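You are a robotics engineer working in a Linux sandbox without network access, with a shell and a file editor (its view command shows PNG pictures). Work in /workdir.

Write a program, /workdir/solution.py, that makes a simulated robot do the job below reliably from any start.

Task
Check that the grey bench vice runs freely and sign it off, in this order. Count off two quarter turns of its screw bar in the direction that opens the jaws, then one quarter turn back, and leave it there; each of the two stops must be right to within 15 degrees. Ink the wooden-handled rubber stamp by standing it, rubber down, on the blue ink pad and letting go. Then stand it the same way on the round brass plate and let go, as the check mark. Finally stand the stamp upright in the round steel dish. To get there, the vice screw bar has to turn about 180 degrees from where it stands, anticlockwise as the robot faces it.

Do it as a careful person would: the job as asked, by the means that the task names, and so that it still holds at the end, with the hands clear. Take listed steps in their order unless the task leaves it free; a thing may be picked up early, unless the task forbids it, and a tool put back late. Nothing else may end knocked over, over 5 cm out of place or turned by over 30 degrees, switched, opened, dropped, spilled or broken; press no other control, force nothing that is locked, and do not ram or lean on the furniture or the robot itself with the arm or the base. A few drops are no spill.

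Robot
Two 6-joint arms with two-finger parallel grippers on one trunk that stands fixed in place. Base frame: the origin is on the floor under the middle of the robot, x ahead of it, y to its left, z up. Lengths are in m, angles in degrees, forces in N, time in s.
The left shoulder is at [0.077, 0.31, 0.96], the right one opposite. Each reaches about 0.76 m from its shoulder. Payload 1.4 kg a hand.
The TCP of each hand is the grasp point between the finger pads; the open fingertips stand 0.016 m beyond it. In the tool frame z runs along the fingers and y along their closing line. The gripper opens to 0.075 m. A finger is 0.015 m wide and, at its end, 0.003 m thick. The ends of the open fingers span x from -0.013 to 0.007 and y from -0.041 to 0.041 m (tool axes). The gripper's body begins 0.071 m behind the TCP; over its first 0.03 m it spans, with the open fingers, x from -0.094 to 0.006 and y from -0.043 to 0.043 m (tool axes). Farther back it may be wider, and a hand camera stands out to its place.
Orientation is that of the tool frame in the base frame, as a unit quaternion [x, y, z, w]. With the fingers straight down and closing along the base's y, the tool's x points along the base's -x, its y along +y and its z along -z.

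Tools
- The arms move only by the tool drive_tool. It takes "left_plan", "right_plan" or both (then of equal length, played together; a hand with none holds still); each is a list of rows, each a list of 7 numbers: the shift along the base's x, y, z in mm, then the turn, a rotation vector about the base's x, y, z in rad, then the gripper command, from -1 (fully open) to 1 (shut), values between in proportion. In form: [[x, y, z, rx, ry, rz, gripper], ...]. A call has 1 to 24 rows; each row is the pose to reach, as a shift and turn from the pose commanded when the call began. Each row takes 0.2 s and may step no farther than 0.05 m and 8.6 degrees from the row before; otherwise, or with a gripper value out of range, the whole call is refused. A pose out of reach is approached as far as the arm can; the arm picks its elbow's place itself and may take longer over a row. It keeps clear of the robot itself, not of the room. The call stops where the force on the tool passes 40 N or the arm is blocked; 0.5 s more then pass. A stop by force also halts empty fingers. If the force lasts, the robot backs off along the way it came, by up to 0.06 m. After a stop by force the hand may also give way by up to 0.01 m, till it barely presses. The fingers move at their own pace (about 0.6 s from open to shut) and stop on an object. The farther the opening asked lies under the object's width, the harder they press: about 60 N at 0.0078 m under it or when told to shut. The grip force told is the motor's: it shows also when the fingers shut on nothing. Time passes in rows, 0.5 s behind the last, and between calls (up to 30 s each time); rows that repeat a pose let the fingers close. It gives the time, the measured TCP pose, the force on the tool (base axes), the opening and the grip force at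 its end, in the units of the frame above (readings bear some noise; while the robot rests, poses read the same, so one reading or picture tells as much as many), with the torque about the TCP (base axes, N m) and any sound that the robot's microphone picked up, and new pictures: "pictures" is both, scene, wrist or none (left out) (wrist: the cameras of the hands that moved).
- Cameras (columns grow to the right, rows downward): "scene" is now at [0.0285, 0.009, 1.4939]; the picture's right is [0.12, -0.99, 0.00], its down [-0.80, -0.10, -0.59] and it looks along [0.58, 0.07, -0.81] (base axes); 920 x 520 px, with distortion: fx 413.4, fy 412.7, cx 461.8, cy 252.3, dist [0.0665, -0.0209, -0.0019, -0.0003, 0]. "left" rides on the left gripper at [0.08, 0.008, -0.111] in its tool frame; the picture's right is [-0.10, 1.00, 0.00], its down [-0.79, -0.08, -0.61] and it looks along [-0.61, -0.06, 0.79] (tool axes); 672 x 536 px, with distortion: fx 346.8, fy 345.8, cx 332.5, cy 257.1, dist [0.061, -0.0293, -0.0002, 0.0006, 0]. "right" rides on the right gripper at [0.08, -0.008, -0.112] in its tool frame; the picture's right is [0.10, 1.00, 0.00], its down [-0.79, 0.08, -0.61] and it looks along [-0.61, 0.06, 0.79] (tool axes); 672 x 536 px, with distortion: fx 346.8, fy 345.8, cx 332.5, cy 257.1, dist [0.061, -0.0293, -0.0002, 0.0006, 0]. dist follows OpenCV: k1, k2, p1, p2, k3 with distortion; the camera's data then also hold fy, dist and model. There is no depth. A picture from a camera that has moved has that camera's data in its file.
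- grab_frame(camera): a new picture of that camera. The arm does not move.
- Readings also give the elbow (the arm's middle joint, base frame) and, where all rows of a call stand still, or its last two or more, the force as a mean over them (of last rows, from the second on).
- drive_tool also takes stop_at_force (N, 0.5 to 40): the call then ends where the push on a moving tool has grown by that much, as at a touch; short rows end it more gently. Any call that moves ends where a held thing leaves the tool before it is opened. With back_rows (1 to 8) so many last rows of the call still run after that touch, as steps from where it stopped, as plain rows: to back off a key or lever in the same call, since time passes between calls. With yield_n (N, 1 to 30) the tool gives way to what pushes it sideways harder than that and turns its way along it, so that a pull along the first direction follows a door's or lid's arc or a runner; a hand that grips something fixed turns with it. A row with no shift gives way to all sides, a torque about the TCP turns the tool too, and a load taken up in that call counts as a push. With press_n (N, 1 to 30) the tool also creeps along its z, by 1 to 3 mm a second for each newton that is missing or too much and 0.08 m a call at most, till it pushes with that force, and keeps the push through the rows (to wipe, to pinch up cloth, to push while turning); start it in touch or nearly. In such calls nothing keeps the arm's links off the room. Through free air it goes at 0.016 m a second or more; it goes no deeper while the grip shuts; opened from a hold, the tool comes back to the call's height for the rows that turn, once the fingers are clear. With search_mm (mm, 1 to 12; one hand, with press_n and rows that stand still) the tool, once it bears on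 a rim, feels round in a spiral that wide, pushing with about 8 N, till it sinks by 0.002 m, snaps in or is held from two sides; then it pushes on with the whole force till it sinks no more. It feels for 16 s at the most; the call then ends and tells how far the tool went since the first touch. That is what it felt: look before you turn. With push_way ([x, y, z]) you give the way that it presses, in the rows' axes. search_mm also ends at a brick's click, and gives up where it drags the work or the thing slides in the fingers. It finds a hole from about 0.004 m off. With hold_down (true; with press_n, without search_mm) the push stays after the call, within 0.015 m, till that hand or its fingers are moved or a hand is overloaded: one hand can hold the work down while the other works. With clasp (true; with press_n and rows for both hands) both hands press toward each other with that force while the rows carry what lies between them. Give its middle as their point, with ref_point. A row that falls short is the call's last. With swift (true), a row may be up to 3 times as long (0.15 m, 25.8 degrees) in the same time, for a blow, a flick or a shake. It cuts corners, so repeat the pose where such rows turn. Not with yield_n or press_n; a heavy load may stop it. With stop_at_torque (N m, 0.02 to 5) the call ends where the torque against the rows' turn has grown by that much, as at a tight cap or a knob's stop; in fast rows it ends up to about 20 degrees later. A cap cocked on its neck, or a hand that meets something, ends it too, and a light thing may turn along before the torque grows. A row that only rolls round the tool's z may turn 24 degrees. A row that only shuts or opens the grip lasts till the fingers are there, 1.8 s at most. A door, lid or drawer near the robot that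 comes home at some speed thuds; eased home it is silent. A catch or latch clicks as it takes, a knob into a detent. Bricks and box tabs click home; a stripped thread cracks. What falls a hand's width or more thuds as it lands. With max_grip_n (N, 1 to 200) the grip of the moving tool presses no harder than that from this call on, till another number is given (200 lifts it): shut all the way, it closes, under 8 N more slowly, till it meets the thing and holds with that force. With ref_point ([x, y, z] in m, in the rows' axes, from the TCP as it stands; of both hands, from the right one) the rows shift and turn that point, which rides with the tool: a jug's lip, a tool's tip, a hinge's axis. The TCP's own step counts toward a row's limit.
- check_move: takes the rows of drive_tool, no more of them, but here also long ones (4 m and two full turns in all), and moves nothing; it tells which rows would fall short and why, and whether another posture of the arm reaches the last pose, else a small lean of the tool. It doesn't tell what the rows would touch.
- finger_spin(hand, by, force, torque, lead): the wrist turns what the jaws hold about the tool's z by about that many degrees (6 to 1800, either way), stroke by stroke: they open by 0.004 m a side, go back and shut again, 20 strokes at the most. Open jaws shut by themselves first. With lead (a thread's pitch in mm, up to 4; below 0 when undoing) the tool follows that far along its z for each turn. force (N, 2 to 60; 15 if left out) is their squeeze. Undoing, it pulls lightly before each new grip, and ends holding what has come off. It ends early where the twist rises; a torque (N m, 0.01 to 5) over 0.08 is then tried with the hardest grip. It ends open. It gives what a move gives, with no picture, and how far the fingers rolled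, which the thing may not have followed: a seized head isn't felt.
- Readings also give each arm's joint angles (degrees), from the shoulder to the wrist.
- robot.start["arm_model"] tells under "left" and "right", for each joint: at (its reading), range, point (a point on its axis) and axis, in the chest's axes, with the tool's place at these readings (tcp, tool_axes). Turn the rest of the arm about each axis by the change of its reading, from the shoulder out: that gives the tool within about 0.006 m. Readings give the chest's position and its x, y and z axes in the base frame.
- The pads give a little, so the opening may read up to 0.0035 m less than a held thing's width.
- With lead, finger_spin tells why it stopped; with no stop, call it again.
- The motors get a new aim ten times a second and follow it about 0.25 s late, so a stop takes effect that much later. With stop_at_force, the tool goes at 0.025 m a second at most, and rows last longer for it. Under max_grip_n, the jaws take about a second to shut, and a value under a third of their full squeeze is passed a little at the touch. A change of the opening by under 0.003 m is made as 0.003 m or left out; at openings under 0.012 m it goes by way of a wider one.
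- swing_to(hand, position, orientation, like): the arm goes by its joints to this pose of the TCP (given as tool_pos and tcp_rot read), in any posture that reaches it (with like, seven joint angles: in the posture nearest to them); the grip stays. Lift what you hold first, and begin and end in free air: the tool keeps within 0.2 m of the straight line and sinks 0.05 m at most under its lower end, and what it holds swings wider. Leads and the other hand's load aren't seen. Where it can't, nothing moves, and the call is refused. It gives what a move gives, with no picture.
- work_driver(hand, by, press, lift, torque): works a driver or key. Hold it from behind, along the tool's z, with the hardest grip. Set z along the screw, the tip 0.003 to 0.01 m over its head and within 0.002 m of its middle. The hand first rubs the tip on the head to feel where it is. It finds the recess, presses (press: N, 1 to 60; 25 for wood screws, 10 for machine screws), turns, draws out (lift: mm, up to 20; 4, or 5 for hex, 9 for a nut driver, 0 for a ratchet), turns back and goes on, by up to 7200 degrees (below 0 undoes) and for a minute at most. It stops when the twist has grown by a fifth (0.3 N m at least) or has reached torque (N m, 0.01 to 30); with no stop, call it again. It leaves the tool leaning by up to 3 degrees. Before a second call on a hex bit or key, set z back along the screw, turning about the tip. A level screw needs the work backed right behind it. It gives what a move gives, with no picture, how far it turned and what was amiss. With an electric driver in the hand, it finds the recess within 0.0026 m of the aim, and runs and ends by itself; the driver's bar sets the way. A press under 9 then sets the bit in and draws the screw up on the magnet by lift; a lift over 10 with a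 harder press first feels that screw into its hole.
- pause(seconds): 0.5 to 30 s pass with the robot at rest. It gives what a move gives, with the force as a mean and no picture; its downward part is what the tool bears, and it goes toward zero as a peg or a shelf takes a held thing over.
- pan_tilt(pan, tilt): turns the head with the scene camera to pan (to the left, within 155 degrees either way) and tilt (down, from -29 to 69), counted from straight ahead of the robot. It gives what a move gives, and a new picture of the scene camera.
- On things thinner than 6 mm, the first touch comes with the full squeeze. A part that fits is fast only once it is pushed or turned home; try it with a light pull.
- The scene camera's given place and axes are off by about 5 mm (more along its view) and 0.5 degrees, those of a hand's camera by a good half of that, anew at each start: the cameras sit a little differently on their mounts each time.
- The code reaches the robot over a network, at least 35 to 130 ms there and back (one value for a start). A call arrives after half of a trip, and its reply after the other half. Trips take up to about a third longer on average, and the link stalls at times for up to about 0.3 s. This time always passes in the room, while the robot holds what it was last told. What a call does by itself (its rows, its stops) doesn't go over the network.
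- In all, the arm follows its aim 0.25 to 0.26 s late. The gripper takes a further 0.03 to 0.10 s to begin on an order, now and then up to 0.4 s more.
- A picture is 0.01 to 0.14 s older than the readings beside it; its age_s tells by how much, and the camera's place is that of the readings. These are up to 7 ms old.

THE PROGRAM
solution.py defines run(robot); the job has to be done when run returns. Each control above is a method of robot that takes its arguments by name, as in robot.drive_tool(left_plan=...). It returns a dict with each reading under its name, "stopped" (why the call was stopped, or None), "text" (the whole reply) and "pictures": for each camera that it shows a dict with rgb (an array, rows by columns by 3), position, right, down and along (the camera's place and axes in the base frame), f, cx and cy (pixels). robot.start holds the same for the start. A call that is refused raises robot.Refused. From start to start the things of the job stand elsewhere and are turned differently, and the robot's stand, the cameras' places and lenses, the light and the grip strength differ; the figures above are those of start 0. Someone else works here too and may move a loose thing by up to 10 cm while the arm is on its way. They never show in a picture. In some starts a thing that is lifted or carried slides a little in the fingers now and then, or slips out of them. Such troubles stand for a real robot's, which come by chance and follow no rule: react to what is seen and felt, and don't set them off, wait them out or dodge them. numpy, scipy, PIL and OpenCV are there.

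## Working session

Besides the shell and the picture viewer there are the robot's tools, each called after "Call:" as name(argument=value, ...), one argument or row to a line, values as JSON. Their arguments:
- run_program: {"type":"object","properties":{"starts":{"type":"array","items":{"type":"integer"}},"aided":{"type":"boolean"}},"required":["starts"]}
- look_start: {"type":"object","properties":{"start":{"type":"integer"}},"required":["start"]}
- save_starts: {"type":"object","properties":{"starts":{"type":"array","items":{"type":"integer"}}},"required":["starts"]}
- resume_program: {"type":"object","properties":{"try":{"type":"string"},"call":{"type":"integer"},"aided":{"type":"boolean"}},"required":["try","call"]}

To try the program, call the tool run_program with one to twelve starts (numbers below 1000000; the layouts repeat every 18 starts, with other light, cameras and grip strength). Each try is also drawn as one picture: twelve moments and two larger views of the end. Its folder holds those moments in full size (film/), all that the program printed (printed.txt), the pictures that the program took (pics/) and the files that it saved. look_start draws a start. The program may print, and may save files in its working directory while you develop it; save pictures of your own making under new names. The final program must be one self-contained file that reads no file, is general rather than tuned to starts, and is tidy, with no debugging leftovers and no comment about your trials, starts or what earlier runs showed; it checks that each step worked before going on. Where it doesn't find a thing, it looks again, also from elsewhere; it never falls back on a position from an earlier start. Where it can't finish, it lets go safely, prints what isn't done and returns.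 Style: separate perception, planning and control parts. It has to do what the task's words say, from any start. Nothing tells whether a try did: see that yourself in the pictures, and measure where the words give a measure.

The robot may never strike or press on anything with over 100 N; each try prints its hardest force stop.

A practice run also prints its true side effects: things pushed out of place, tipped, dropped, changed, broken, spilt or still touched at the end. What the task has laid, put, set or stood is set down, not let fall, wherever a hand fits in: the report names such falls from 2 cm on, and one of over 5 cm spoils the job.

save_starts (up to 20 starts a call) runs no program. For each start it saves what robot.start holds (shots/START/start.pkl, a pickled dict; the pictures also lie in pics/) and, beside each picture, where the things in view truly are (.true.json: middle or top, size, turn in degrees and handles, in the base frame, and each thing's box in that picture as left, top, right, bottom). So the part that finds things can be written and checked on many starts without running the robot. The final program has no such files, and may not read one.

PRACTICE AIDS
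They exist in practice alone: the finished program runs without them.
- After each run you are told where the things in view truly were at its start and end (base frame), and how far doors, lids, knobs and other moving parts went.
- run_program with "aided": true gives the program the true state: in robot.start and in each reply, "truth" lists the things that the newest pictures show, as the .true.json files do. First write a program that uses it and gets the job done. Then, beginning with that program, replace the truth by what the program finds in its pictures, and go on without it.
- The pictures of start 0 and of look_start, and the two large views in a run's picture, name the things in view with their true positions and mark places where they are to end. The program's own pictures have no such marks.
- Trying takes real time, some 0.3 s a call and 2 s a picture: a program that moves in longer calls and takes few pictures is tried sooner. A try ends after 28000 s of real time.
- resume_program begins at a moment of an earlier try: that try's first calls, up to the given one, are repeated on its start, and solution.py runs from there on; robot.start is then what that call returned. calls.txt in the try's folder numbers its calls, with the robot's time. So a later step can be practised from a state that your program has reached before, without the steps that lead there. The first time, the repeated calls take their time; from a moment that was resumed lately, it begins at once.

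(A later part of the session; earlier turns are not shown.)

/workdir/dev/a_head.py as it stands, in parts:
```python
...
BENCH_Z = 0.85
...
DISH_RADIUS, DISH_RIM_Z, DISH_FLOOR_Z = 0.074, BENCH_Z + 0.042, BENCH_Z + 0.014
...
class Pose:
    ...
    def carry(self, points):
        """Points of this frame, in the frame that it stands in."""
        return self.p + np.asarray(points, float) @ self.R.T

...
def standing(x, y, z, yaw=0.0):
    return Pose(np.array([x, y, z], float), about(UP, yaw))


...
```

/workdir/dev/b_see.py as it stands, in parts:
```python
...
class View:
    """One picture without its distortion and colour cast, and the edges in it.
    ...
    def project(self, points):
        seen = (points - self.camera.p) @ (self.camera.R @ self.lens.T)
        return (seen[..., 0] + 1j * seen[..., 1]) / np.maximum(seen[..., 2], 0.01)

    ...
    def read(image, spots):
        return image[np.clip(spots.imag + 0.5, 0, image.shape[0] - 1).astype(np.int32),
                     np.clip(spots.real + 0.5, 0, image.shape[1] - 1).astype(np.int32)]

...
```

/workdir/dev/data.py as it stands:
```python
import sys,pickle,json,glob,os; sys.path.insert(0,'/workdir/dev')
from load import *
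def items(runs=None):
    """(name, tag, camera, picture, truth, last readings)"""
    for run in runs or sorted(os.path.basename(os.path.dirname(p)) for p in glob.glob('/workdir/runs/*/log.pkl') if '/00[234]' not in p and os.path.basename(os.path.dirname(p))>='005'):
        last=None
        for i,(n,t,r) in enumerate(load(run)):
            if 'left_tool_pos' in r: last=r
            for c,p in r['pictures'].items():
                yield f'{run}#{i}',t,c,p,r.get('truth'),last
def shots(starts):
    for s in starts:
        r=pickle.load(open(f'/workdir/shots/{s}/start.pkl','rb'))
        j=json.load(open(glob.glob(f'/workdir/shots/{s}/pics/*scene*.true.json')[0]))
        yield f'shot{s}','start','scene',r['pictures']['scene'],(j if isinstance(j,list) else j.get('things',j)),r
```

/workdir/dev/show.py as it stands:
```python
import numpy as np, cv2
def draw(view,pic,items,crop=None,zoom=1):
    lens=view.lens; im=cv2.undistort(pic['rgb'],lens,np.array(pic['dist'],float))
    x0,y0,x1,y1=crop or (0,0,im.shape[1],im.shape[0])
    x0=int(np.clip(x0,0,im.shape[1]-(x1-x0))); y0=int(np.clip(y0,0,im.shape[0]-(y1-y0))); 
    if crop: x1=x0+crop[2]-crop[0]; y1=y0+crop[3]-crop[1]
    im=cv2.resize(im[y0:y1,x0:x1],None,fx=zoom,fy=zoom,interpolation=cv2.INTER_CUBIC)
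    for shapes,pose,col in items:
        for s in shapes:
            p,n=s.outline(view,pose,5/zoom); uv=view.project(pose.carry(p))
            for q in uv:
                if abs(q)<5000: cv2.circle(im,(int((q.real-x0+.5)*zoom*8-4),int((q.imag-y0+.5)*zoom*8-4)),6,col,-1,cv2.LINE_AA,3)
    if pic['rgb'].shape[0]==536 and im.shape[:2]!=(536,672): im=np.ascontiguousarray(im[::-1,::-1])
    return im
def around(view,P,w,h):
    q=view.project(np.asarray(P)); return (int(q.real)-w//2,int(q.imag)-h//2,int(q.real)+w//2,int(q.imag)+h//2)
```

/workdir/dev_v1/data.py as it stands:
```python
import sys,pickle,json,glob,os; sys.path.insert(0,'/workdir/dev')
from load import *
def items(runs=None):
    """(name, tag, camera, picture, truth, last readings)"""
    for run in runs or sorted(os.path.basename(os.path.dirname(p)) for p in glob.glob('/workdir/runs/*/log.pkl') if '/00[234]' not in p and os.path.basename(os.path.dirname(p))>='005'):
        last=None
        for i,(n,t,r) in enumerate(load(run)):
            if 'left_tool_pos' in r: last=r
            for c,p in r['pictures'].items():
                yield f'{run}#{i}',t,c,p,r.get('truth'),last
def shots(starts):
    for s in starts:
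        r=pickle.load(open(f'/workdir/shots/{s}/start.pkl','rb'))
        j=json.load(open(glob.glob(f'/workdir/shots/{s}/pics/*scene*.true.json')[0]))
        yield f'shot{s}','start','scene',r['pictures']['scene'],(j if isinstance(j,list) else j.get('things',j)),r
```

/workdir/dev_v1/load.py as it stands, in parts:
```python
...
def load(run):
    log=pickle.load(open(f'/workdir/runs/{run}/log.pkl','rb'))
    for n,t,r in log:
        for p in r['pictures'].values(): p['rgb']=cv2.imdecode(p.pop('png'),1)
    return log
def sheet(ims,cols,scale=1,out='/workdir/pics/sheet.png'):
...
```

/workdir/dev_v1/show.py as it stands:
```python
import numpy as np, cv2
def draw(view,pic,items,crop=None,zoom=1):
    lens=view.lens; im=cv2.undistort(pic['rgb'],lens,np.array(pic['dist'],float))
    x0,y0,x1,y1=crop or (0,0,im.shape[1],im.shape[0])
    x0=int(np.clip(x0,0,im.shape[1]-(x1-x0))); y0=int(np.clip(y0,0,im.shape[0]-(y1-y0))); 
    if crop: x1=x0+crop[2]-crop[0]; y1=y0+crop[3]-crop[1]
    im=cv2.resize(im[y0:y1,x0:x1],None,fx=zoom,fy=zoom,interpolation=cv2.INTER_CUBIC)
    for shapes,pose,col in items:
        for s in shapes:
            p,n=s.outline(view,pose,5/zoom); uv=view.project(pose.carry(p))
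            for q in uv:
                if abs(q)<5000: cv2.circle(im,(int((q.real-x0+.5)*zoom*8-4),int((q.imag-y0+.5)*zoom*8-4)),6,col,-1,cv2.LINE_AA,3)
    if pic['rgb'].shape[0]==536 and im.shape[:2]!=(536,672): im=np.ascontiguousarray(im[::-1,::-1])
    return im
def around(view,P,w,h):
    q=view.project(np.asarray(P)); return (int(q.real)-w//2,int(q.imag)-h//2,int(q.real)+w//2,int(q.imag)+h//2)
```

Call:
run_program(
  starts=[300,301,302,303,304,305,306,307,308,309,310,311],
  aided=false,
)

```text
start 300: the program ran to its end; ended at 280 s after 146 calls; force stops 0; side effects: none; picture: runs/017_start300/film.png
truly, at the start (base frame, m): vice screw bar middle [0.325, 0.21, 0.896], turned to 0.0 degrees (shut 0.0, open 200.0); rubber stamp middle [0.618, -0.155, 0.889], turned 4.0 degrees; ink pad top [0.588, 0.064, 0.864], turned 132.0 degrees; brass blanking plate middle [0.496, -0.129, 0.854], turned 4.0 degrees; steel parts dish middle [0.477, -0.32, 0.871], turned 122.0 degrees; vice jaw middle [0.4, 0.21, 0.92], slid to 0.0 (shut 0.0, open 0.08); ink pad middle [0.561, 0.04, 0.858], turned 132.0 degrees; pipe stub middle [0.715, -0.34, 0.913], turned -90.0 degrees; pipe stub middle [0.715, -0.38, 0.913], turned -105.0 degrees; pipe stand middle [0.715, -0.4, 0.867], turned -90.0 degrees; pipe stub middle [0.715, -0.42, 0.913], turned -120.0 degrees; kitchen scale tare button middle [0.704, 0.125, 0.869], slid to -0.0 (shut 0.0, open 0.002); pipe stub middle [0.715, -0.46, 0.913], turned -135.0 degrees
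truly, at the end (base frame, m): vice screw bar middle [0.323, 0.21, 0.896], turned to 98.4 degrees (shut 0.0, open 200.0); rubber stamp middle [0.481, -0.324, 0.903], turned -95.0 degrees; ink pad top [0.588, 0.064, 0.864], turned 132.0 degrees; brass blanking plate middle [0.496, -0.129, 0.854], turned 4.0 degrees; steel parts dish middle [0.477, -0.32, 0.871], turned 123.0 degrees; vice jaw middle [0.398, 0.21, 0.92], slid to 0.0016 (shut 0.0, open 0.08)
truly, parts that move: vice screw bar turns from 0 (shut) to 200 (open) degrees: 0 at the start, 0 to 189.2 on the way, 98.4 at the end; vice jaw slides from 0 (shut) to 80 (open) mm: 0 at the start, 0 to 3.2 on the way, 1.6 at the end; kitchen scale tare button slides from 0 (shut) to 2 (open) mm: -0 at the start, -0 to -0 on the way, -0 at the end; outlet valve turns from 0 (shut) to 90 (open) degrees: 0 at the start, 0 to 0 on the way, 0 at the end
The vice is checked and signed off.

start 301: the program ran to its end; ended at 214 s after 107 calls; force stops 0; side effects: none; picture: runs/017_start301/film.png
truly, at the start (base frame, m): vice screw bar middle [0.325, 0.21, 0.896], turned to 0.0 degrees (shut 0.0, open 200.0); rubber stamp middle [0.616, -0.096, 0.889], turned -72.0 degrees; ink pad top [0.488, 0.023, 0.864], turned -61.0 degrees; brass blanking plate middle [0.503, -0.113, 0.854], turned -92.0 degrees; steel parts dish middle [0.503, -0.294, 0.871], turned 74.0 degrees; vice jaw middle [0.4, 0.21, 0.92], slid to 0.0 (shut 0.0, open 0.08); pipe stub middle [0.715, -0.34, 0.913], turned -90.0 degrees; pipe stub middle [0.715, -0.38, 0.913], turned -105.0 degrees; pipe stand middle [0.715, -0.4, 0.867], turned -90.0 degrees; pipe stub middle [0.715, -0.42, 0.913], turned -120.0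 degrees; ink pad middle [0.52, 0.04, 0.858], turned -61.0 degrees; pipe stub middle [0.715, -0.46, 0.913], turned -135.0 degrees; blue test piece middle [0.75, -0.21, 0.921], turned -50.0 degrees; steel tray middle [0.75, -0.15, 0.862], turned -92.0 degrees; red test piece middle [0.75, -0.15, 0.921], turned -70.0 degrees; stop end middle [0.713, -0.553, 0.873], turned -90.0 degrees
truly, at the end (base frame, m): vice screw bar middle [0.323, 0.21, 0.896], turned to 89.9 degrees (shut 0.0, open 200.0); rubber stamp middle [0.504, -0.294, 0.903], turned -65.0 degrees; ink pad top [0.488, 0.023, 0.864], turned -61.0 degrees; brass blanking plate middle [0.503, -0.113, 0.854], turned -92.0 degrees; steel parts dish middle [0.503, -0.294, 0.871], turned 74.0 degrees; vice jaw middle [0.398, 0.21, 0.92], slid to 0.0015 (shut 0.0, open 0.08)
truly, parts that move: vice screw bar turns from 0 (shut) to 200 (open) degrees: 0 at the start, 0 to 178.4 on the way, 89.9 at the end; vice jaw slides from 0 (shut) to 80 (open) mm: 0 at the start, 0 to 3 on the way, 1.5 at the end; kitchen scale tare button slides from 0 (shut) to 2 (open) mm: -0 at the start, -0 to -0 on the way, -0 at the end
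The vice is checked and signed off.

start 302: the program ran to its end; ended at 252 s after 128 calls; force stops 0; side effects: none; picture: runs/017_start302/film.png
truly, at the start (base frame, m): vice screw bar middle [0.375, 0.26, 0.896], turned to 0.0 degrees (shut 0.0, open 200.0); rubber stamp middle [0.662, -0.05, 0.889], turned -50.0 degrees; ink pad top [0.642, 0.076, 0.864], turned 48.0 degrees; brass blanking plate middle [0.497, -0.078, 0.854], turned 177.0 degrees; steel parts dish middle [0.569, -0.239, 0.871], turned -9.0 degrees; vice jaw middle [0.45, 0.26, 0.92], slid to 0.0 (shut 0.0, open 0.08); pipe stub middle [0.765, -0.29, 0.913], turned -90.0 degrees; pipe stub middle [0.765, -0.33, 0.913], turned -105.0 degrees; pipe stand middle [0.765, -0.35, 0.867], turned -90.0 degrees; pipe stub middle [0.765, -0.37, 0.913], turned -120.0 degrees; pipe stub middle [0.765, -0.41, 0.913], turned -135.0 degrees; stop end middle [0.763, -0.503, 0.873], turned -90.0 degrees; blue test piece middle [0.8, -0.16, 0.921], turned -50.0 degrees; stop end middle [0.766, -0.541, 0.873], turned -50.0 degrees; stop end tray middle [0.765, -0.56, 0.858], turned -88.0 degrees
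truly, at the end (base frame, m): vice screw bar middle [0.373, 0.26, 0.896], turned to 91.5 degrees (shut 0.0, open 200.0); rubber stamp middle [0.568, -0.24, 0.903], turned 17.0 degrees; ink pad top [0.642, 0.076, 0.864], turned 48.0 degrees; brass blanking plate middle [0.497, -0.078, 0.854], turned 177.0 degrees; steel parts dish middle [0.569, -0.239, 0.871], turned -9.0 degrees; vice jaw middle [0.448, 0.26, 0.92], slid to 0.0015 (shut 0.0, open 0.08)
truly, parts that move: vice screw bar turns from 0 (shut) to 200 (open) degrees: 0 at the start, 0 to 181.2 on the way, 91.5 at the end; vice jaw slides from 0 (shut) to 80 (open) mm: 0 at the start, 0 to 3 on the way, 1.5 at the end; kitchen scale tare button slides from 0 (shut) to 2 (open) mm: -0 at the start, -0 to -0 on the way, -0 at the end; outlet valve turns from 0 (shut) to 90 (open) degrees: 0 at the start, 0 to 0 on the way, 0 at the end
The vice is checked and signed off.

start 303: the program ran to its end; ended at 214 s after 103 calls; force stops 0; side effects: none; picture: runs/017_start303/film.png
truly, at the start (base frame, m): vice screw bar middle [0.325, 0.21, 0.896], turned to 0.0 degrees (shut 0.0, open 200.0); rubber stamp middle [0.62, -0.084, 0.889], turned 64.0 degrees; ink pad top [0.539, 0.005, 0.864], turned 87.0 degrees; brass blanking plate middle [0.487, -0.137, 0.854], turned 93.0 degrees; steel parts dish middle [0.52, -0.321, 0.871], turned 135.0 degrees; vice jaw middle [0.4, 0.21, 0.92], slid to 0.0 (shut 0.0, open 0.08); pipe stub middle [0.715, -0.34, 0.913], turned -90.0 degrees; pipe stub middle [0.715, -0.38, 0.913], turned -105.0 degrees; pipe stand middle [0.715, -0.4, 0.867], turned -90.0 degrees; ink pad middle [0.503, 0.007, 0.858], turned 87.0 degrees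; pipe stub middle [0.715, -0.42, 0.913], turned -120.0 degrees; pipe stub middle [0.715, -0.46, 0.913], turned -135.0 degrees; blue test piece middle [0.75, -0.21, 0.921], turned -50.0 degrees; steel tray middle [0.75, -0.15, 0.862], turned -92.0 degrees; red test piece middle [0.75, -0.15, 0.921], turned -70.0 degrees; stop end middle [0.713, -0.553, 0.873], turned -90.0 degrees
truly, at the end (base frame, m): vice screw bar middle [0.323, 0.21, 0.896], turned to 91.9 degrees (shut 0.0, open 200.0); rubber stamp middle [0.524, -0.321, 0.903], turned 88.0 degrees; ink pad top [0.539, 0.005, 0.864], turned 87.0 degrees; brass blanking plate middle [0.487, -0.137, 0.854], turned 93.0 degrees; steel parts dish middle [0.52, -0.321, 0.871], turned 135.0 degrees; vice jaw middle [0.398, 0.21, 0.92], slid to 0.0015 (shut 0.0, open 0.08)
truly, parts that move: vice screw bar turns from 0 (shut) to 200 (open) degrees: 0 at the start, 0 to 181.7 on the way, 91.9 at the end; vice jaw slides from 0 (shut) to 80 (open) mm: 0 at the start, 0 to 3 on the way, 1.5 at the end; kitchen scale tare button slides from 0 (shut) to 2 (open) mm: -0 at the start, -0 to -0 on the way, -0 at the end
The vice is checked and signed off.

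start 304: the program ran to its end; ended at 223 s after 110 calls; force stops 0; side effects: none; picture: runs/017_start304/film.png
truly, at the start (base frame, m): vice screw bar middle [0.325, 0.21, 0.896], turned to 0.0 degrees (shut 0.0, open 200.0); rubber stamp middle [0.583, -0.124, 0.889], turned 77.0 degrees; ink pad top [0.48, 0.025, 0.864], turned -75.0 degrees; brass blanking plate middle [0.46, -0.12, 0.854], turned -90.0 degrees; steel parts dish middle [0.478, -0.273, 0.871], turned 166.0 degrees; vice jaw middle [0.4, 0.21, 0.92], slid to 0.0 (shut 0.0, open 0.08); ink pad middle [0.515, 0.034, 0.858], turned -75.0 degrees; pipe stub middle [0.715, -0.34, 0.913], turned -90.0 degrees; pipe stub middle [0.715, -0.38, 0.913], turned -105.0 degrees; pipe stand middle [0.715, -0.4, 0.867], turned -90.0 degrees; pipe stub middle [0.715, -0.42, 0.913], turned -120.0 degrees; kitchen scale tare button middle [0.704, 0.125, 0.869], slid to -0.0 (shut 0.0, open 0.002); pipe stub middle [0.715, -0.46, 0.913], turned -135.0 degrees
truly, at the end (base frame, m): vice screw bar middle [0.323, 0.21, 0.896], turned to 91.4 degrees (shut 0.0, open 200.0); rubber stamp middle [0.481, -0.271, 0.903], turned 111.0 degrees; ink pad top [0.48, 0.025, 0.864], turned -75.0 degrees; brass blanking plate middle [0.46, -0.12, 0.854], turned -90.0 degrees; steel parts dish middle [0.478, -0.273, 0.871], turned 166.0 degrees; vice jaw middle [0.398, 0.21, 0.92], slid to 0.0015 (shut 0.0, open 0.08)
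truly, parts that move: vice screw bar turns from 0 (shut) to 200 (open) degrees: 0 at the start, 0 to 179.9 on the way, 91.4 at the end; vice jaw slides from 0 (shut) to 80 (open) mm: 0 at the start, 0 to 3 on the way, 1.5 at the end; kitchen scale tare button slides from 0 (shut) to 2 (open) mm: -0 at the start, -0 to -0 on the way, -0 at the end
Stopped: the stamp can't be found. Not done: standing the stamp in the dish.

start 305: the program ran to its end; ended at 217 s after 105 calls; force stops 0; side effects: none; picture: runs/017_start305/film.png
truly, at the start (base frame, m): vice screw bar middle [0.325, 0.21, 0.896], turned to 0.0 degrees (shut 0.0, open 200.0); rubber stamp middle [0.612, -0.06, 0.889], turned -174.0 degrees; ink pad top [0.431, 0.017, 0.864], turned -64.0 degrees; brass blanking plate middle [0.449, -0.152, 0.854], turned 57.0 degrees; steel parts dish middle [0.576, -0.331, 0.871], turned 92.0 degrees; vice jaw middle [0.4, 0.21, 0.92], slid to 0.0 (shut 0.0, open 0.08); pipe stub middle [0.715, -0.34, 0.913], turned -90.0 degrees; pipe stub middle [0.715, -0.38, 0.913], turned -105.0 degrees; pipe stand middle [0.715, -0.4, 0.867], turned -90.0 degrees; ink pad middle [0.464, 0.033, 0.858], turned -64.0 degrees; pipe stub middle [0.715, -0.42, 0.913], turned -120.0 degrees; pipe stub middle [0.715, -0.46, 0.913], turned -135.0 degrees; blue test piece middle [0.75, -0.21, 0.921], turned -50.0 degrees; steel tray middle [0.75, -0.15, 0.862], turned -92.0 degrees; red test piece middle [0.75, -0.15, 0.921], turned -70.0 degrees; stop end middle [0.713, -0.553, 0.873], turned -90.0 degrees
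truly, at the end (base frame, m): vice screw bar middle [0.323, 0.21, 0.896], turned to 93.1 degrees (shut 0.0, open 200.0); rubber stamp middle [0.577, -0.334, 0.903], turned -63.0 degrees; ink pad top [0.431, 0.017, 0.864], turned -64.0 degrees; brass blanking plate middle [0.449, -0.152, 0.854], turned 57.0 degrees; steel parts dish middle [0.576, -0.331, 0.871], turned 92.0 degrees; vice jaw middle [0.398, 0.21, 0.92], slid to 0.0016 (shut 0.0, open 0.08)
truly, parts that move: vice screw bar turns from 0 (shut) to 200 (open) degrees: 0 at the start, 0 to 179.8 on the way, 93.1 at the end; vice jaw slides from 0 (shut) to 80 (open) mm: 0 at the start, 0 to 3 on the way, 1.6 at the end; kitchen scale tare button slides from 0 (shut) to 2 (open) mm: -0 at the start, -0 to -0 on the way, -0 at the end; crimper power switch turns from 0 (shut) to 60 (open) degrees: 0 at the start, 0 to 0 on the way, 0 at the end
The vice is checked and signed off.

start 306: the program ran to its end; ended at 213 s after 110 calls; force stops 0; side effects: none; picture: runs/017_start306/film.png
truly, at the start (base frame, m): vice screw bar middle [0.375, 0.26, 0.896], turned to -0.0 degrees (shut 0.0, open 200.0); rubber stamp middle [0.65, -0.152, 0.889], turned 17.0 degrees; ink pad top [0.553, 0.05, 0.864], turned -89.0 degrees; brass blanking plate middle [0.532, -0.162, 0.854], turned -84.0 degrees; steel parts dish middle [0.573, -0.347, 0.871], turned 150.0 degrees; vice jaw middle [0.45, 0.26, 0.92], slid to -0.0 (shut 0.0, open 0.08); pipe stub middle [0.765, -0.29, 0.913], turned -90.0 degrees; pipe stub middle [0.765, -0.33, 0.913], turned -105.0 degrees; pipe stand middle [0.765, -0.35, 0.867], turned -90.0 degrees; pipe stub middle [0.765, -0.37, 0.913], turned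 -120.0 degrees; pipe stub middle [0.765, -0.41, 0.913], turned -135.0 degrees; ink pad middle [0.589, 0.051, 0.858], turned -89.0 degrees; stop end middle [0.763, -0.503, 0.873], turned -90.0 degrees; blue test piece middle [0.8, -0.16, 0.921], turned -50.0 degrees; stop end middle [0.766, -0.541, 0.873], turned -50.0 degrees
truly, at the end (base frame, m): vice screw bar middle [0.373, 0.26, 0.896], turned to 90.0 degrees (shut 0.0, open 200.0); rubber stamp middle [0.577, -0.348, 0.903], turned 87.0 degrees; ink pad top [0.553, 0.05, 0.864], turned -89.0 degrees; brass blanking plate middle [0.532, -0.162, 0.854], turned -84.0 degrees; steel parts dish middle [0.573, -0.347, 0.871], turned 150.0 degrees; vice jaw middle [0.448, 0.26, 0.92], slid to 0.0015 (shut 0.0, open 0.08)
truly, parts that move: vice screw bar turns from 0 (shut) to 200 (open) degrees: -0 at the start, -0 to 184.8 on the way, 90 at the end; vice jaw slides from 0 (shut) to 80 (open) mm: -0 at the start, -0 to 3.1 on the way, 1.5 at the end; kitchen scale tare button slides from 0 (shut) to 2 (open) mm: -0 at the start, -0 to -0 on the way, -0 at the end; crimper power switch turns from 0 (shut) to 60 (open) degrees: 0 at the start, 0 to 0 on the way, 0 at the end
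The vice is checked and signed off.

start 307: the program ran to its end; ended at 223 s after 108 calls; force stops 0; side effects: none; picture: runs/017_start307/film.png
truly, at the start (base frame, m): vice screw bar middle [0.325, 0.16, 0.896], turned to 0.0 degrees (shut 0.0, open 200.0); rubber stamp middle [0.621, -0.193, 0.889], turned 84.0 degrees; ink pad top [0.547, 0.006, 0.864], turned 110.0 degrees; brass blanking plate middle [0.48, -0.168, 0.854], turned -161.0 degrees; steel parts dish middle [0.471, -0.353, 0.871], turned 65.0 degrees; vice jaw middle [0.4, 0.16, 0.92], slid to 0.0 (shut 0.0, open 0.08); ink pad middle [0.513, -0.007, 0.858], turned 110.0 degrees; kitchen scale tare button middle [0.704, 0.075, 0.869], slid to -0.0 (shut 0.0, open 0.002); pipe stub middle [0.715, -0.39, 0.913], turned -90.0 degrees; kitchen scale middle [0.79, 0.13, 0.859], turned -90.0 degrees; pipe stub middle [0.715, -0.43, 0.913], turned -105.0 degrees; pipe stand middle [0.715, -0.45, 0.867], turned -90.0 degrees; pipe stub middle [0.715, -0.47, 0.913], turned -120.0 degrees; blue test piece middle [0.75, -0.26, 0.921], turned -50.0 degrees
truly, at the end (base frame, m): vice screw bar middle [0.323, 0.16, 0.896], turned to 94.5 degrees (shut 0.0, open 200.0); rubber stamp middle [0.473, -0.355, 0.903], turned 107.0 degrees; ink pad top [0.547, 0.006, 0.864], turned 110.0 degrees; brass blanking plate middle [0.48, -0.168, 0.854], turned -161.0 degrees; steel parts dish middle [0.471, -0.353, 0.871], turned 65.0 degrees; vice jaw middle [0.398, 0.16, 0.92], slid to 0.0016 (shut 0.0, open 0.08)
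truly, parts that move: vice screw bar turns from 0 (shut) to 200 (open) degrees: 0 at the start, 0 to 179.7 on the way, 94.5 at the end; vice jaw slides from 0 (shut) to 80 (open) mm: 0 at the start, 0 to 3 on the way, 1.6 at the end; kitchen scale tare button slides from 0 (shut) to 2 (open) mm: -0 at the start, -0 to -0 on the way, -0 at the end
The vice is checked and signed off.

start 308: the program ran to its end; ended at 259 s after 133 calls; force stops 0; side effects: none; picture: runs/017_start308/film.png
truly, at the start (base frame, m): vice screw bar middle [0.375, 0.21, 0.896], turned to 0.0 degrees (shut 0.0, open 200.0); rubber stamp middle [0.654, -0.11, 0.889], turned 178.0 degrees; ink pad top [0.524, 0.037, 0.864], turned -63.0 degrees; brass blanking plate middle [0.482, -0.108, 0.854], turned 167.0 degrees; steel parts dish middle [0.591, -0.286, 0.871], turned 77.0 degrees; vice jaw middle [0.45, 0.21, 0.92], slid to -0.0 (shut 0.0, open 0.08); pipe stub middle [0.765, -0.34, 0.913], turned -90.0 degrees; pipe stub middle [0.765, -0.38, 0.913], turned -105.0 degrees; ink pad middle [0.556, 0.054, 0.858], turned -63.0 degrees; pipe stand middle [0.765, -0.4, 0.867], turned -90.0 degrees; pipe stub middle [0.765, -0.42, 0.913], turned -120.0 degrees; pipe stub middle [0.765, -0.46, 0.913], turned -135.0 degrees; blue test piece middle [0.8, -0.21, 0.921], turned -50.0 degrees; steel tray middle [0.8, -0.15, 0.862], turned -92.0 degrees; red test piece middle [0.8, -0.15, 0.921], turned -70.0 degrees; stop end middle [0.763, -0.553, 0.873], turned -90.0 degrees
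truly, at the end (base frame, m): vice screw bar middle [0.373, 0.21, 0.896], turned to 95.8 degrees (shut 0.0, open 200.0); rubber stamp middle [0.594, -0.29, 0.903], turned 113.0 degrees; ink pad top [0.524, 0.037, 0.864], turned -63.0 degrees; brass blanking plate middle [0.482, -0.108, 0.854], turned 167.0 degrees; steel parts dish middle [0.591, -0.286, 0.871], turned 77.0 degrees; vice jaw middle [0.448, 0.21, 0.92], slid to 0.0016 (shut 0.0, open 0.08)
truly, parts that move: vice screw bar turns from 0 (shut) to 200 (open) degrees: 0 at the start, 0 to 177.6 on the way, 95.8 at the end; vice jaw slides from 0 (shut) to 80 (open) mm: -0 at the start, -0 to 3 on the way, 1.6 at the end; kitchen scale tare button slides from 0 (shut) to 2 (open) mm: -0 at the start, -0 to -0 on the way, -0 at the end; crimper power switch turns from 0 (shut) to 60 (open) degrees: 0 at the start, 0 to 0 on the way, 0 at the end
Taking the screw bar anew: stopped in row 18 (left hand): the held thing left the tool; the commanded pose is now the measured one.
The vice is checked and signed off.

start 309: the program ran to its end; ended at 215 s after 109 calls; force stops 0; side effects: none; picture: runs/017_start309/film.png
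truly, at the start (base frame, m): vice screw bar middle [0.325, 0.16, 0.896], turned to 0.0 degrees (shut 0.0, open 200.0); rubber stamp middle [0.608, -0.16, 0.889], turned -152.0 degrees; ink pad top [0.485, 0.011, 0.864], turned -81.0 degrees; brass blanking plate middle [0.486, -0.157, 0.854], turned -117.0 degrees; steel parts dish middle [0.489, -0.361, 0.871], turned 110.0 degrees; vice jaw middle [0.4, 0.16, 0.92], slid to 0.0 (shut 0.0, open 0.08); ink pad middle [0.521, 0.017, 0.858], turned -81.0 degrees; kitchen scale tare button middle [0.704, 0.075, 0.869], slid to -0.0 (shut 0.0, open 0.002); pipe stub middle [0.715, -0.39, 0.913], turned -90.0 degrees; kitchen scale middle [0.79, 0.13, 0.859], turned -90.0 degrees; pipe stub middle [0.715, -0.43, 0.913], turned -105.0 degrees; pipe stand middle [0.715, -0.45, 0.867], turned -90.0 degrees; pipe stub middle [0.715, -0.47, 0.913], turned -120.0 degrees; blue test piece middle [0.75, -0.26, 0.921], turned -50.0 degrees
truly, at the end (base frame, m): vice screw bar middle [0.323, 0.16, 0.896], turned to 89.4 degrees (shut 0.0, open 200.0); rubber stamp middle [0.489, -0.362, 0.903], turned -121.0 degrees; ink pad top [0.485, 0.011, 0.864], turned -81.0 degrees; brass blanking plate middle [0.486, -0.157, 0.854], turned -117.0 degrees; steel parts dish middle [0.489, -0.361, 0.871], turned 110.0 degrees; vice jaw middle [0.398, 0.16, 0.92], slid to 0.0015 (shut 0.0, open 0.08)
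truly, parts that move: vice screw bar turns from 0 (shut) to 200 (open) degrees: 0 at the start, 0 to 178.1 on the way, 89.4 at the end; vice jaw slides from 0 (shut) to 80 (open) mm: 0 at the start, 0 to 3 on the way, 1.5 at the end; kitchen scale tare button slides from 0 (shut) to 2 (open) mm: -0 at the start, -0 to -0 on the way, -0 at the end
The vice is checked and signed off.

start 310: the program ran to its end; ended at 234 s after 119 calls; force stops 0; side effects: none; picture: runs/017_start310/film.png
truly, at the start (base frame, m): vice screw bar middle [0.375, 0.21, 0.896], turned to 0.0 degrees (shut 0.0, open 200.0); rubber stamp middle [0.656, -0.2, 0.889], turned -32.0 degrees; ink pad top [0.536, -0.006, 0.864], turned -47.0 degrees; brass blanking plate middle [0.532, -0.138, 0.854], turned -91.0 degrees; steel parts dish middle [0.612, -0.404, 0.871], turned -167.0 degrees; vice jaw middle [0.45, 0.21, 0.92], slid to 0.0 (shut 0.0, open 0.08); ink pad middle [0.563, 0.019, 0.858], turned -47.0 degrees; pipe stub middle [0.765, -0.34, 0.913], turned -90.0 degrees; pipe stub middle [0.765, -0.38, 0.913], turned -105.0 degrees; pipe stand middle [0.765, -0.4, 0.867], turned -90.0 degrees; pipe stub middle [0.765, -0.42, 0.913], turned -120.0 degrees; pipe stub middle [0.765, -0.46, 0.913], turned -135.0 degrees; blue test piece middle [0.8, -0.21, 0.921], turned -50.0 degrees; steel tray middle [0.8, -0.15, 0.862], turned -92.0 degrees; red test piece middle [0.8, -0.15, 0.921], turned -70.0 degrees; stop end middle [0.763, -0.553, 0.873], turned -90.0 degrees
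truly, at the end (base frame, m): vice screw bar middle [0.373, 0.21, 0.896], turned to 87.4 degrees (shut 0.0, open 200.0); rubber stamp middle [0.616, -0.404, 0.903], turned -61.0 degrees; ink pad top [0.536, -0.006, 0.864], turned -47.0 degrees; brass blanking plate middle [0.532, -0.138, 0.854], turned -91.0 degrees; steel parts dish middle [0.612, -0.404, 0.871], turned -167.0 degrees; vice jaw middle [0.448, 0.21, 0.92], slid to 0.0015 (shut 0.0, open 0.08)
truly, parts that move: vice screw bar turns from 0 (shut) to 200 (open) degrees: 0 at the start, 0 to 181 on the way, 87.4 at the end; vice jaw slides from 0 (shut) to 80 (open) mm: 0 at the start, 0 to 3 on the way, 1.5 at the end; kitchen scale tare button slides from 0 (shut) to 2 (open) mm: -0 at the start, -0 to -0 on the way, -0 at the end; crimper power switch turns from 0 (shut) to 60 (open) degrees: 0 at the start, 0 to 0 on the way, 0 at the end
Taking the screw bar anew: stopped in row 16 (left hand): the held thing left the tool; the commanded pose is now the measured one.
The vice is checked and signed off.

start 311: the program ran to its end; ended at 266 s after 134 calls; force stops 0; side effects: none; picture: runs/017_start311/film.png
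truly, at the start (base frame, m): vice screw bar middle [0.425, 0.31, 0.896], turned to 0.0 degrees (shut 0.0, open 200.0); rubber stamp middle [0.699, -0.118, 0.889], turned 160.0 degrees; ink pad top [0.662, 0.1, 0.864], turned -2.0 degrees; brass blanking plate middle [0.575, -0.025, 0.854], turned 81.0 degrees; steel parts dish middle [0.544, -0.272, 0.871], turned -90.0 degrees; vice jaw middle [0.5, 0.31, 0.92], slid to 0.0 (shut 0.0, open 0.08); pipe stand middle [0.815, -0.3, 0.867], turned -90.0 degrees; pipe stub middle [0.815, -0.32, 0.913], turned -120.0 degrees; pipe stub middle [0.815, -0.28, 0.913], turned -105.0 degrees; pipe stub middle [0.815, -0.36, 0.913], turned -135.0 degrees; pipe stub middle [0.815, -0.24, 0.913], turned -90.0 degrees; stop end middle [0.813, -0.453, 0.873], turned -90.0 degrees
truly, at the end (base frame, m): vice screw bar middle [0.423, 0.31, 0.896], turned to 87.9 degrees (shut 0.0, open 200.0); rubber stamp middle [0.547, -0.271, 0.903], turned 161.0 degrees; ink pad top [0.662, 0.1, 0.864], turned -2.0 degrees; brass blanking plate middle [0.575, -0.025, 0.854], turned 81.0 degrees; steel parts dish middle [0.544, -0.272, 0.871], turned -90.0 degrees; vice jaw middle [0.498, 0.31, 0.92], slid to 0.0015 (shut 0.0, open 0.08)
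truly, parts that move: vice screw bar turns from 0 (shut) to 200 (open) degrees: 0 at the start, 0 to 182 on the way, 87.9 at the end; vice jaw slides from 0 (shut) to 80 (open) mm: 0 at the start, 0 to 3 on the way, 1.5 at the end; kitchen scale tare button slides from 0 (shut) to 2 (open) mm: -0 at the start, -0 to -0 on the way, -0 at the end
The vice is checked and signed off.
```

```bash
cd /workdir && for s in 300 308 310; do echo == $s; grep -v stand_stamp runs/017_start$s/trace.txt | head -9 | cut -c1-260; done; echo == 304; tail -8 runs/017_start304/trace.txt | cut -c1-260; cat dev/look.py; cat dev/env.py
```

```text
== 300
#5 t9.3 work_vice.survey  | vice 0.57 0.318,0.206 | angle 80>0.9 lead 0.28 | vice 0.63 0.318,0.205 | angle 80>0.2 lead 0.32 | angle 0>0.4 lead 0.32
#9 t21.4 approach.sight.look  | angle 0>1.6 lead 0.33 | felt[-2 13 -4] | gap 12.3 | lead 91:85 r80 x-1 g12.5 | lead 181:174 r67 x2 g12.3 | lead 189:184 r66 x2 g12.3
  NOTE 20 turn_to.stroke.set_fingers left hand out of reach, approached as far as the arm can: row 1 (row 1: the arm can't take that pose from this posture; short by 0.0 m and 3.0 degrees
#24 t58.9 turn_to.sight.look  | angle 184>188.0 lead 0.49 | felt[-3  8 -5] | gap 12.2 | lead 95:98 r82 x8 g12.5 | lead 91:95 r82 x8 g12.5
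#33 t84.9 turn_to.sight.look  | angle 95>97.1 lead 0.22 | felt[-4  9 -4]
  plan right tilt 45 head 20 to 0.603,-0.080 yaw -11 final False
#39 t106.0 pick_up.seen.look  | stamp 0.53 d[3,8,16] r[-2,-1,3] | stamp 0.55 d[0,0,1] r[-2,-3,3]
#43 t111.8 pick_up.seen.look  | stamp 0.63 d[1,0,-4] r[1,-2,0] | gap 29.0
#53 t123.7 set_down.sight.look  | stamp 0.53 d[0,1,0] r[-1,0,0]
== 308
#5 t8.8 work_vice.survey  | vice 0.57 0.376,0.215 | angle 80>-0.4 lead 0.24 | vice 0.64 0.376,0.214 | angle 80>-1.3 lead 0.25 | angle -0>-0.8 lead 0.26
#8 t19.8 approach.sight.look  | angle -1>0.6 lead 0.49 | felt[ -4 -11  13] | gap 11.3 | lead 90:86 r71 x1 g11.1 | lead 180:180 r83 x1 g10.8
#18 t52.2 turn_to.sight.look  | angle 180>178.0 lead 0.34 | felt[  2 -14  11] | gap 10.0
  STOP 25 turn_to.stroke.lead stopped in row 18 (left hand): the held thing left the tool; the commanded pose is now the measured one
#29 t79.8 turn_to.sight.look  | angle 92>94.9 lead 0.34 | felt[-9 -6 15]
  plan right tilt 50 head 25 to 0.601,-0.120 yaw -37 final False
#35 t99.7 pick_up.seen.look  | stamp 0.76 d[0,-8,1] r[-3,-3,3]
#37 t103.0 pick_up.seen.look  | stamp 0.69 d[1,1,-1] r[0,0,0] | gap 28.9
#45 t114.1 set_down.sight.look  | stamp 0.64 d[1,0,0] r[1,1,0]
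== 310
#5 t8.8 work_vice.survey  | vice 0.59 0.381,0.212 | angle 80>-0.7 lead 0.26 | vice 0.65 0.381,0.214 | angle 80>1.5 lead 0.29 | angle 1>0.7 lead 0.27
#8 t19.4 approach.sight.look  | angle 1>2.0 lead 0.46 | felt[-4 -9  0] | gap 11.6 | lead 92:88 r79 x3 g11.6 | lead 182:184 r85 x-3 g10.5
#18 t50.4 turn_to.sight.look  | angle 184>179.1 lead 0.40 | felt[ -2 -16  -2] | gap 10.2
  STOP 23 turn_to.stroke.lead stopped in row 16 (left hand): the held thing left the tool; the commanded pose is now the measured one
#27 t75.6 turn_to.sight.look  | angle 110>103.2 lead 0.29 | felt[-11 -10   3] | gap 11.9 | lead 90:96 r72 x-0 g11.9 | lead 85:91 r72 x0 g11.9
#37 t95.7 turn_to.sight.look  | angle 91>86.1 lead 0.30 | felt[-12  -4   3]
  plan right tilt 50 head 25 to 0.540,-0.003 yaw 131 final True
#43 t114.3 pick_up.seen.look  | stamp 0.68 d[-6,-2,0] r[1,-1,3]
#47 t119.3 pick_up.seen.look  | stamp 0.67 d[3,-2,-1] r[0,0,0] | gap 29.2
== 304
#87 t185.1 pick_up.seen.look  | stamp 0.61 d[2,-1,0] r[0,1,-1] | gap 28.7
#96 t196.4 set_down.sight.look  | stamp 0.56 d[0,0,0] r[0,-2,-1] | dish 0.85 d[-6,0,2] r[0,2,0]
#99 t201.5 set_down.sight.look  | stamp 0.51 d[0,0,0] r[0,0,0] | dish 0.78 d[0,-1,-1] r[1,-1,1] | miss[2,0,1]
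#106 t213.4 stand_stamp.survey  | pad 0.91 0.485,0.026 y106 | plate 0.73 0.466,-0.116 | dish 0.76 0.484,-0.270 | stamp 0.45 0.694,-0.440 y101
#107 t216.2 stand_stamp.survey  | pad 0.92 0.485,0.025 y106 | plate 0.77 0.467,-0.118 | dish 0.77 0.485,-0.272 | stamp 0.41 0.715,-0.326 y-3
#108 t218.6 stand_stamp.survey  | pad 0.91 0.484,0.028 y106 | plate 0.72 0.465,-0.115 | dish 0.73 0.483,-0.269 | stamp 0.40 0.693,-0.335 y88
#109 t221.2 stand_stamp.survey  | pad 0.93 0.484,0.024 y106 | plate 0.79 0.466,-0.120 | dish 0.76 0.484,-0.274 | stamp 0.40 0.700,-0.459 y121
#110 t223.4 stand_stamp.survey  | pad 0.91 0.485,0.027 y106 | plate 0.72 0.467,-0.117 | dish 0.75 0.485,-0.271 | stamp 0.46 0.697,-0.440 y101
# usage: look.py run:index[:zoomed] ...   draws the fits logged for these calls
exec(open('/workdir/dev/env.py').read())
SH=dict(stamp=STAMP[:1],pad=PAD,plate=PLATE,dish=DISH,vice=VICE); ims=[]; cache={}
args=[a for a in sys.argv[1:] if ':' in a]; scale=float(next((a for a in sys.argv[1:] if ':' not in a),0.62))
for a in args:
    run,idx=a.split(':')
    if run not in cache: cache[run]=(load(run),pickle.load(open(f'/workdir/runs/{run}/finds.pkl','rb')))
    log,F=cache[run]
    for i in map(int,idx.split(',')):
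        for c,p in log[i][2]['pictures'].items():
            v=View(p); last={}
            for f in F:
                if f[0]==i: last[f[1]]=(SH.get(f[1],STAMP[:1]),Pose(f[4],f[5]),(0,255,0))
            ims.append((f'{run} #{i}',draw(v,p,last.values())))
sheet(ims,min(len(ims),3 if scale<.7 else 2),scale)
import sys,time; sys.path.insert(0,'/workdir/dev')
for f in('a_head','b_see','c_plan'): exec(open(f'/workdir/dev/{f}.py').read())
from data import *
from show import *
np.set_printoptions(precision=4,suppress=True,linewidth=170)
def truths(T):
    g=lambda n,k='centre':next((t for t in T if t['name']==n and k in t),None); o={}
    t=g('vice screw bar')
    if t: o['vice']=Pose(np.array(t['handles'][0])); o['angle']=t['now']
    t=g('rubber stamp')
    if t:
        up=unit(np.array(t['handles'][0])-t['centre']) if t['tilt']>8 else UP
        o['stamp']=standing(*(np.array(t['centre'])-0.039*up),t['yaw']); o['tilt']=t['tilt']
    t=g('ink pad','top')
    if t: o['pad']=standing(*t['top'],t['yaw'])
    t=g('brass blanking plate')
    if t: o['plate']=standing(*t['centre'][:2],PLATE_Z)
    t=g('steel parts dish')
    if t: o['dish']=standing(*t['centre'][:2],DISH_FLOOR_Z)
    return o
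```

```bash
cd /workdir && cat > dev/t40.py <<'E'
exec(open('/workdir/dev/env.py').read())
log=load('017_start304')
ims=[]
for i in (106,108,110):
    p=log[i][2]['pictures']['scene']; v=View(p)
    c=v.project(np.array([0.481,-0.271,0.88])); x,y=int(c.real),int(c.imag)
    rgb=p['rgb'][y-55:y+45,x-70:x+70]
    w=(255*v.cues['wood'][y-55:y+45,x-70:x+70]).astype(np.uint8)
    ims.append(np.vstack([cv2.resize(rgb,None,fx=3,fy=3,interpolation=cv2.INTER_CUBIC),cv2.resize(np.dstack([w]*3),None,fx=3,fy=3)]))
cv2.imwrite('/workdir/pics/sheet.png',np.hstack(ims)[...,::-1])
E
python3 dev/t40.py
```

```text
(no output)
```

View /workdir/pics/sheet.png

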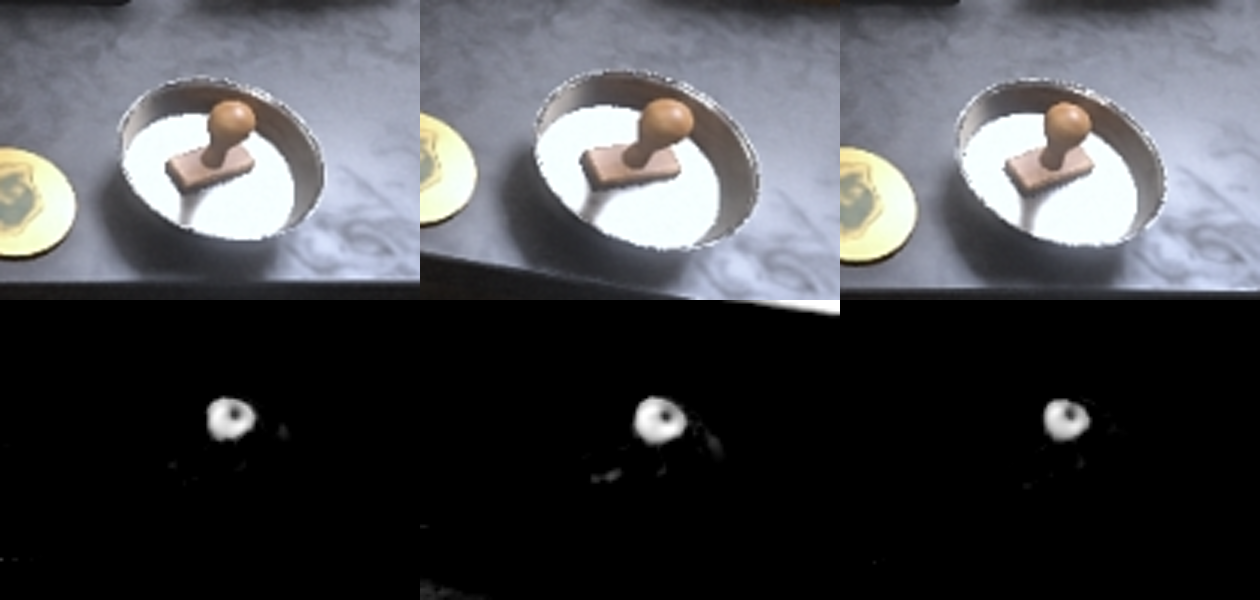

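```bash
cd /workdir && ls shots | tr '\n' ' '; echo; cat dev/data.py; cat dev/show.py; cat > dev/t41.py <<'E'
exec(open('/workdir/dev/env.py').read())
log=load('017_start304')
for i in (5,29,106):
    i=[k for k,(n,t,r) in enumerate(log) if n=='pan_tilt' and k>=i][0]
    p=log[i][2]['pictures']['scene']; v=View(p)
    rgb=p['rgb'].astype(float); logs=np.log(rgb+10); 
    s=standing(0.489,-0.269,DISH_FLOOR_Z,111) if i>100 else standing(0.589,-0.122,BENCH_Z,77)
    for nm,pt in (('block',[0.02,0,0.017]),('block',[-0.02,0,0.017]),('neck',[0,0,0.035]),('knob',[0,0,0.06]),('bench',[0.1,0.1,-0.01])):
        c=v.project(s.carry(pt)); t=v.read(v.tint,np.array([c]))[0]
        print(i,nm,round(abs(t),2),round(np.degrees(np.angle(t))),v.read(v.grey,np.array([c])).round())
E
python3 dev/t41.py
```

```text
0 1 10 11 12 13 14 15 16 17 2 3 4 5 6 7 8 9 
import sys,pickle,json,glob,os; sys.path.insert(0,'/workdir/dev')
from load import *
def items(runs=None):
    """(name, tag, camera, picture, truth, last readings)"""
    for run in runs or sorted(os.path.basename(os.path.dirname(p)) for p in glob.glob('/workdir/runs/*/log.pkl') if '/00[234]' not in p and os.path.basename(os.path.dirname(p))>='005'):
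        last=None
        for i,(n,t,r) in enumerate(load(run)):
            if 'left_tool_pos' in r: last=r
            for c,p in r['pictures'].items():
                yield f'{run}#{i}',t,c,p,r.get('truth'),last
def shots(starts):
    for s in starts:
        r=pickle.load(open(f'/workdir/shots/{s}/start.pkl','rb'))
        j=json.load(open(glob.glob(f'/workdir/shots/{s}/pics/*scene*.true.json')[0]))
        yield f'shot{s}','start','scene',r['pictures']['scene'],(j if isinstance(j,list) else j.get('things',j)),r
import numpy as np, cv2
def draw(view,pic,items,crop=None,zoom=1):
    lens=view.lens; im=cv2.undistort(pic['rgb'],lens,np.array(pic['dist'],float))
    x0,y0,x1,y1=crop or (0,0,im.shape[1],im.shape[0])
    x0=int(np.clip(x0,0,im.shape[1]-(x1-x0))); y0=int(np.clip(y0,0,im.shape[0]-(y1-y0))); 
    if crop: x1=x0+crop[2]-crop[0]; y1=y0+crop[3]-crop[1]
    im=cv2.resize(im[y0:y1,x0:x1],None,fx=zoom,fy=zoom,interpolation=cv2.INTER_CUBIC)
    for shapes,pose,col in items:
        for s in shapes:
            p,n=s.outline(view,pose,5/zoom); uv=view.project(pose.carry(p))
            for q in uv:
                if abs(q)<5000: cv2.circle(im,(int((q.real-x0+.5)*zoom*8-4),int((q.imag-y0+.5)*zoom*8-4)),6,col,-1,cv2.LINE_AA,3)
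    if pic['rgb'].shape[0]==536 and im.shape[:2]!=(536,672): im=np.ascontiguousarray(im[::-1,::-1])
    return im
def around(view,P,w,h):
    q=view.project(np.asarray(P)); return (int(q.real)-w//2,int(q.imag)-h//2,int(q.real)+w//2,int(q.imag)+h//2)
5 block 0.41 52 [149.]
5 block 0.39 51 [152.]
5 neck 0.48 53 [59.]
5 knob 0.47 54 [113.]
5 bench 0.57 -125 [109.]
35 block 0.42 52 [149.]
35 block 0.39 51 [151.]
35 neck 0.48 53 [60.]
35 knob 0.48 54 [112.]
35 bench 0.56 -125 [110.]
106 block 0.18 38 [186.]
106 block 0.16 39 [191.]
106 neck 0.22 43 [93.]
106 knob 0.36 53 [155.]
106 bench 0.12 53 [27.]
```

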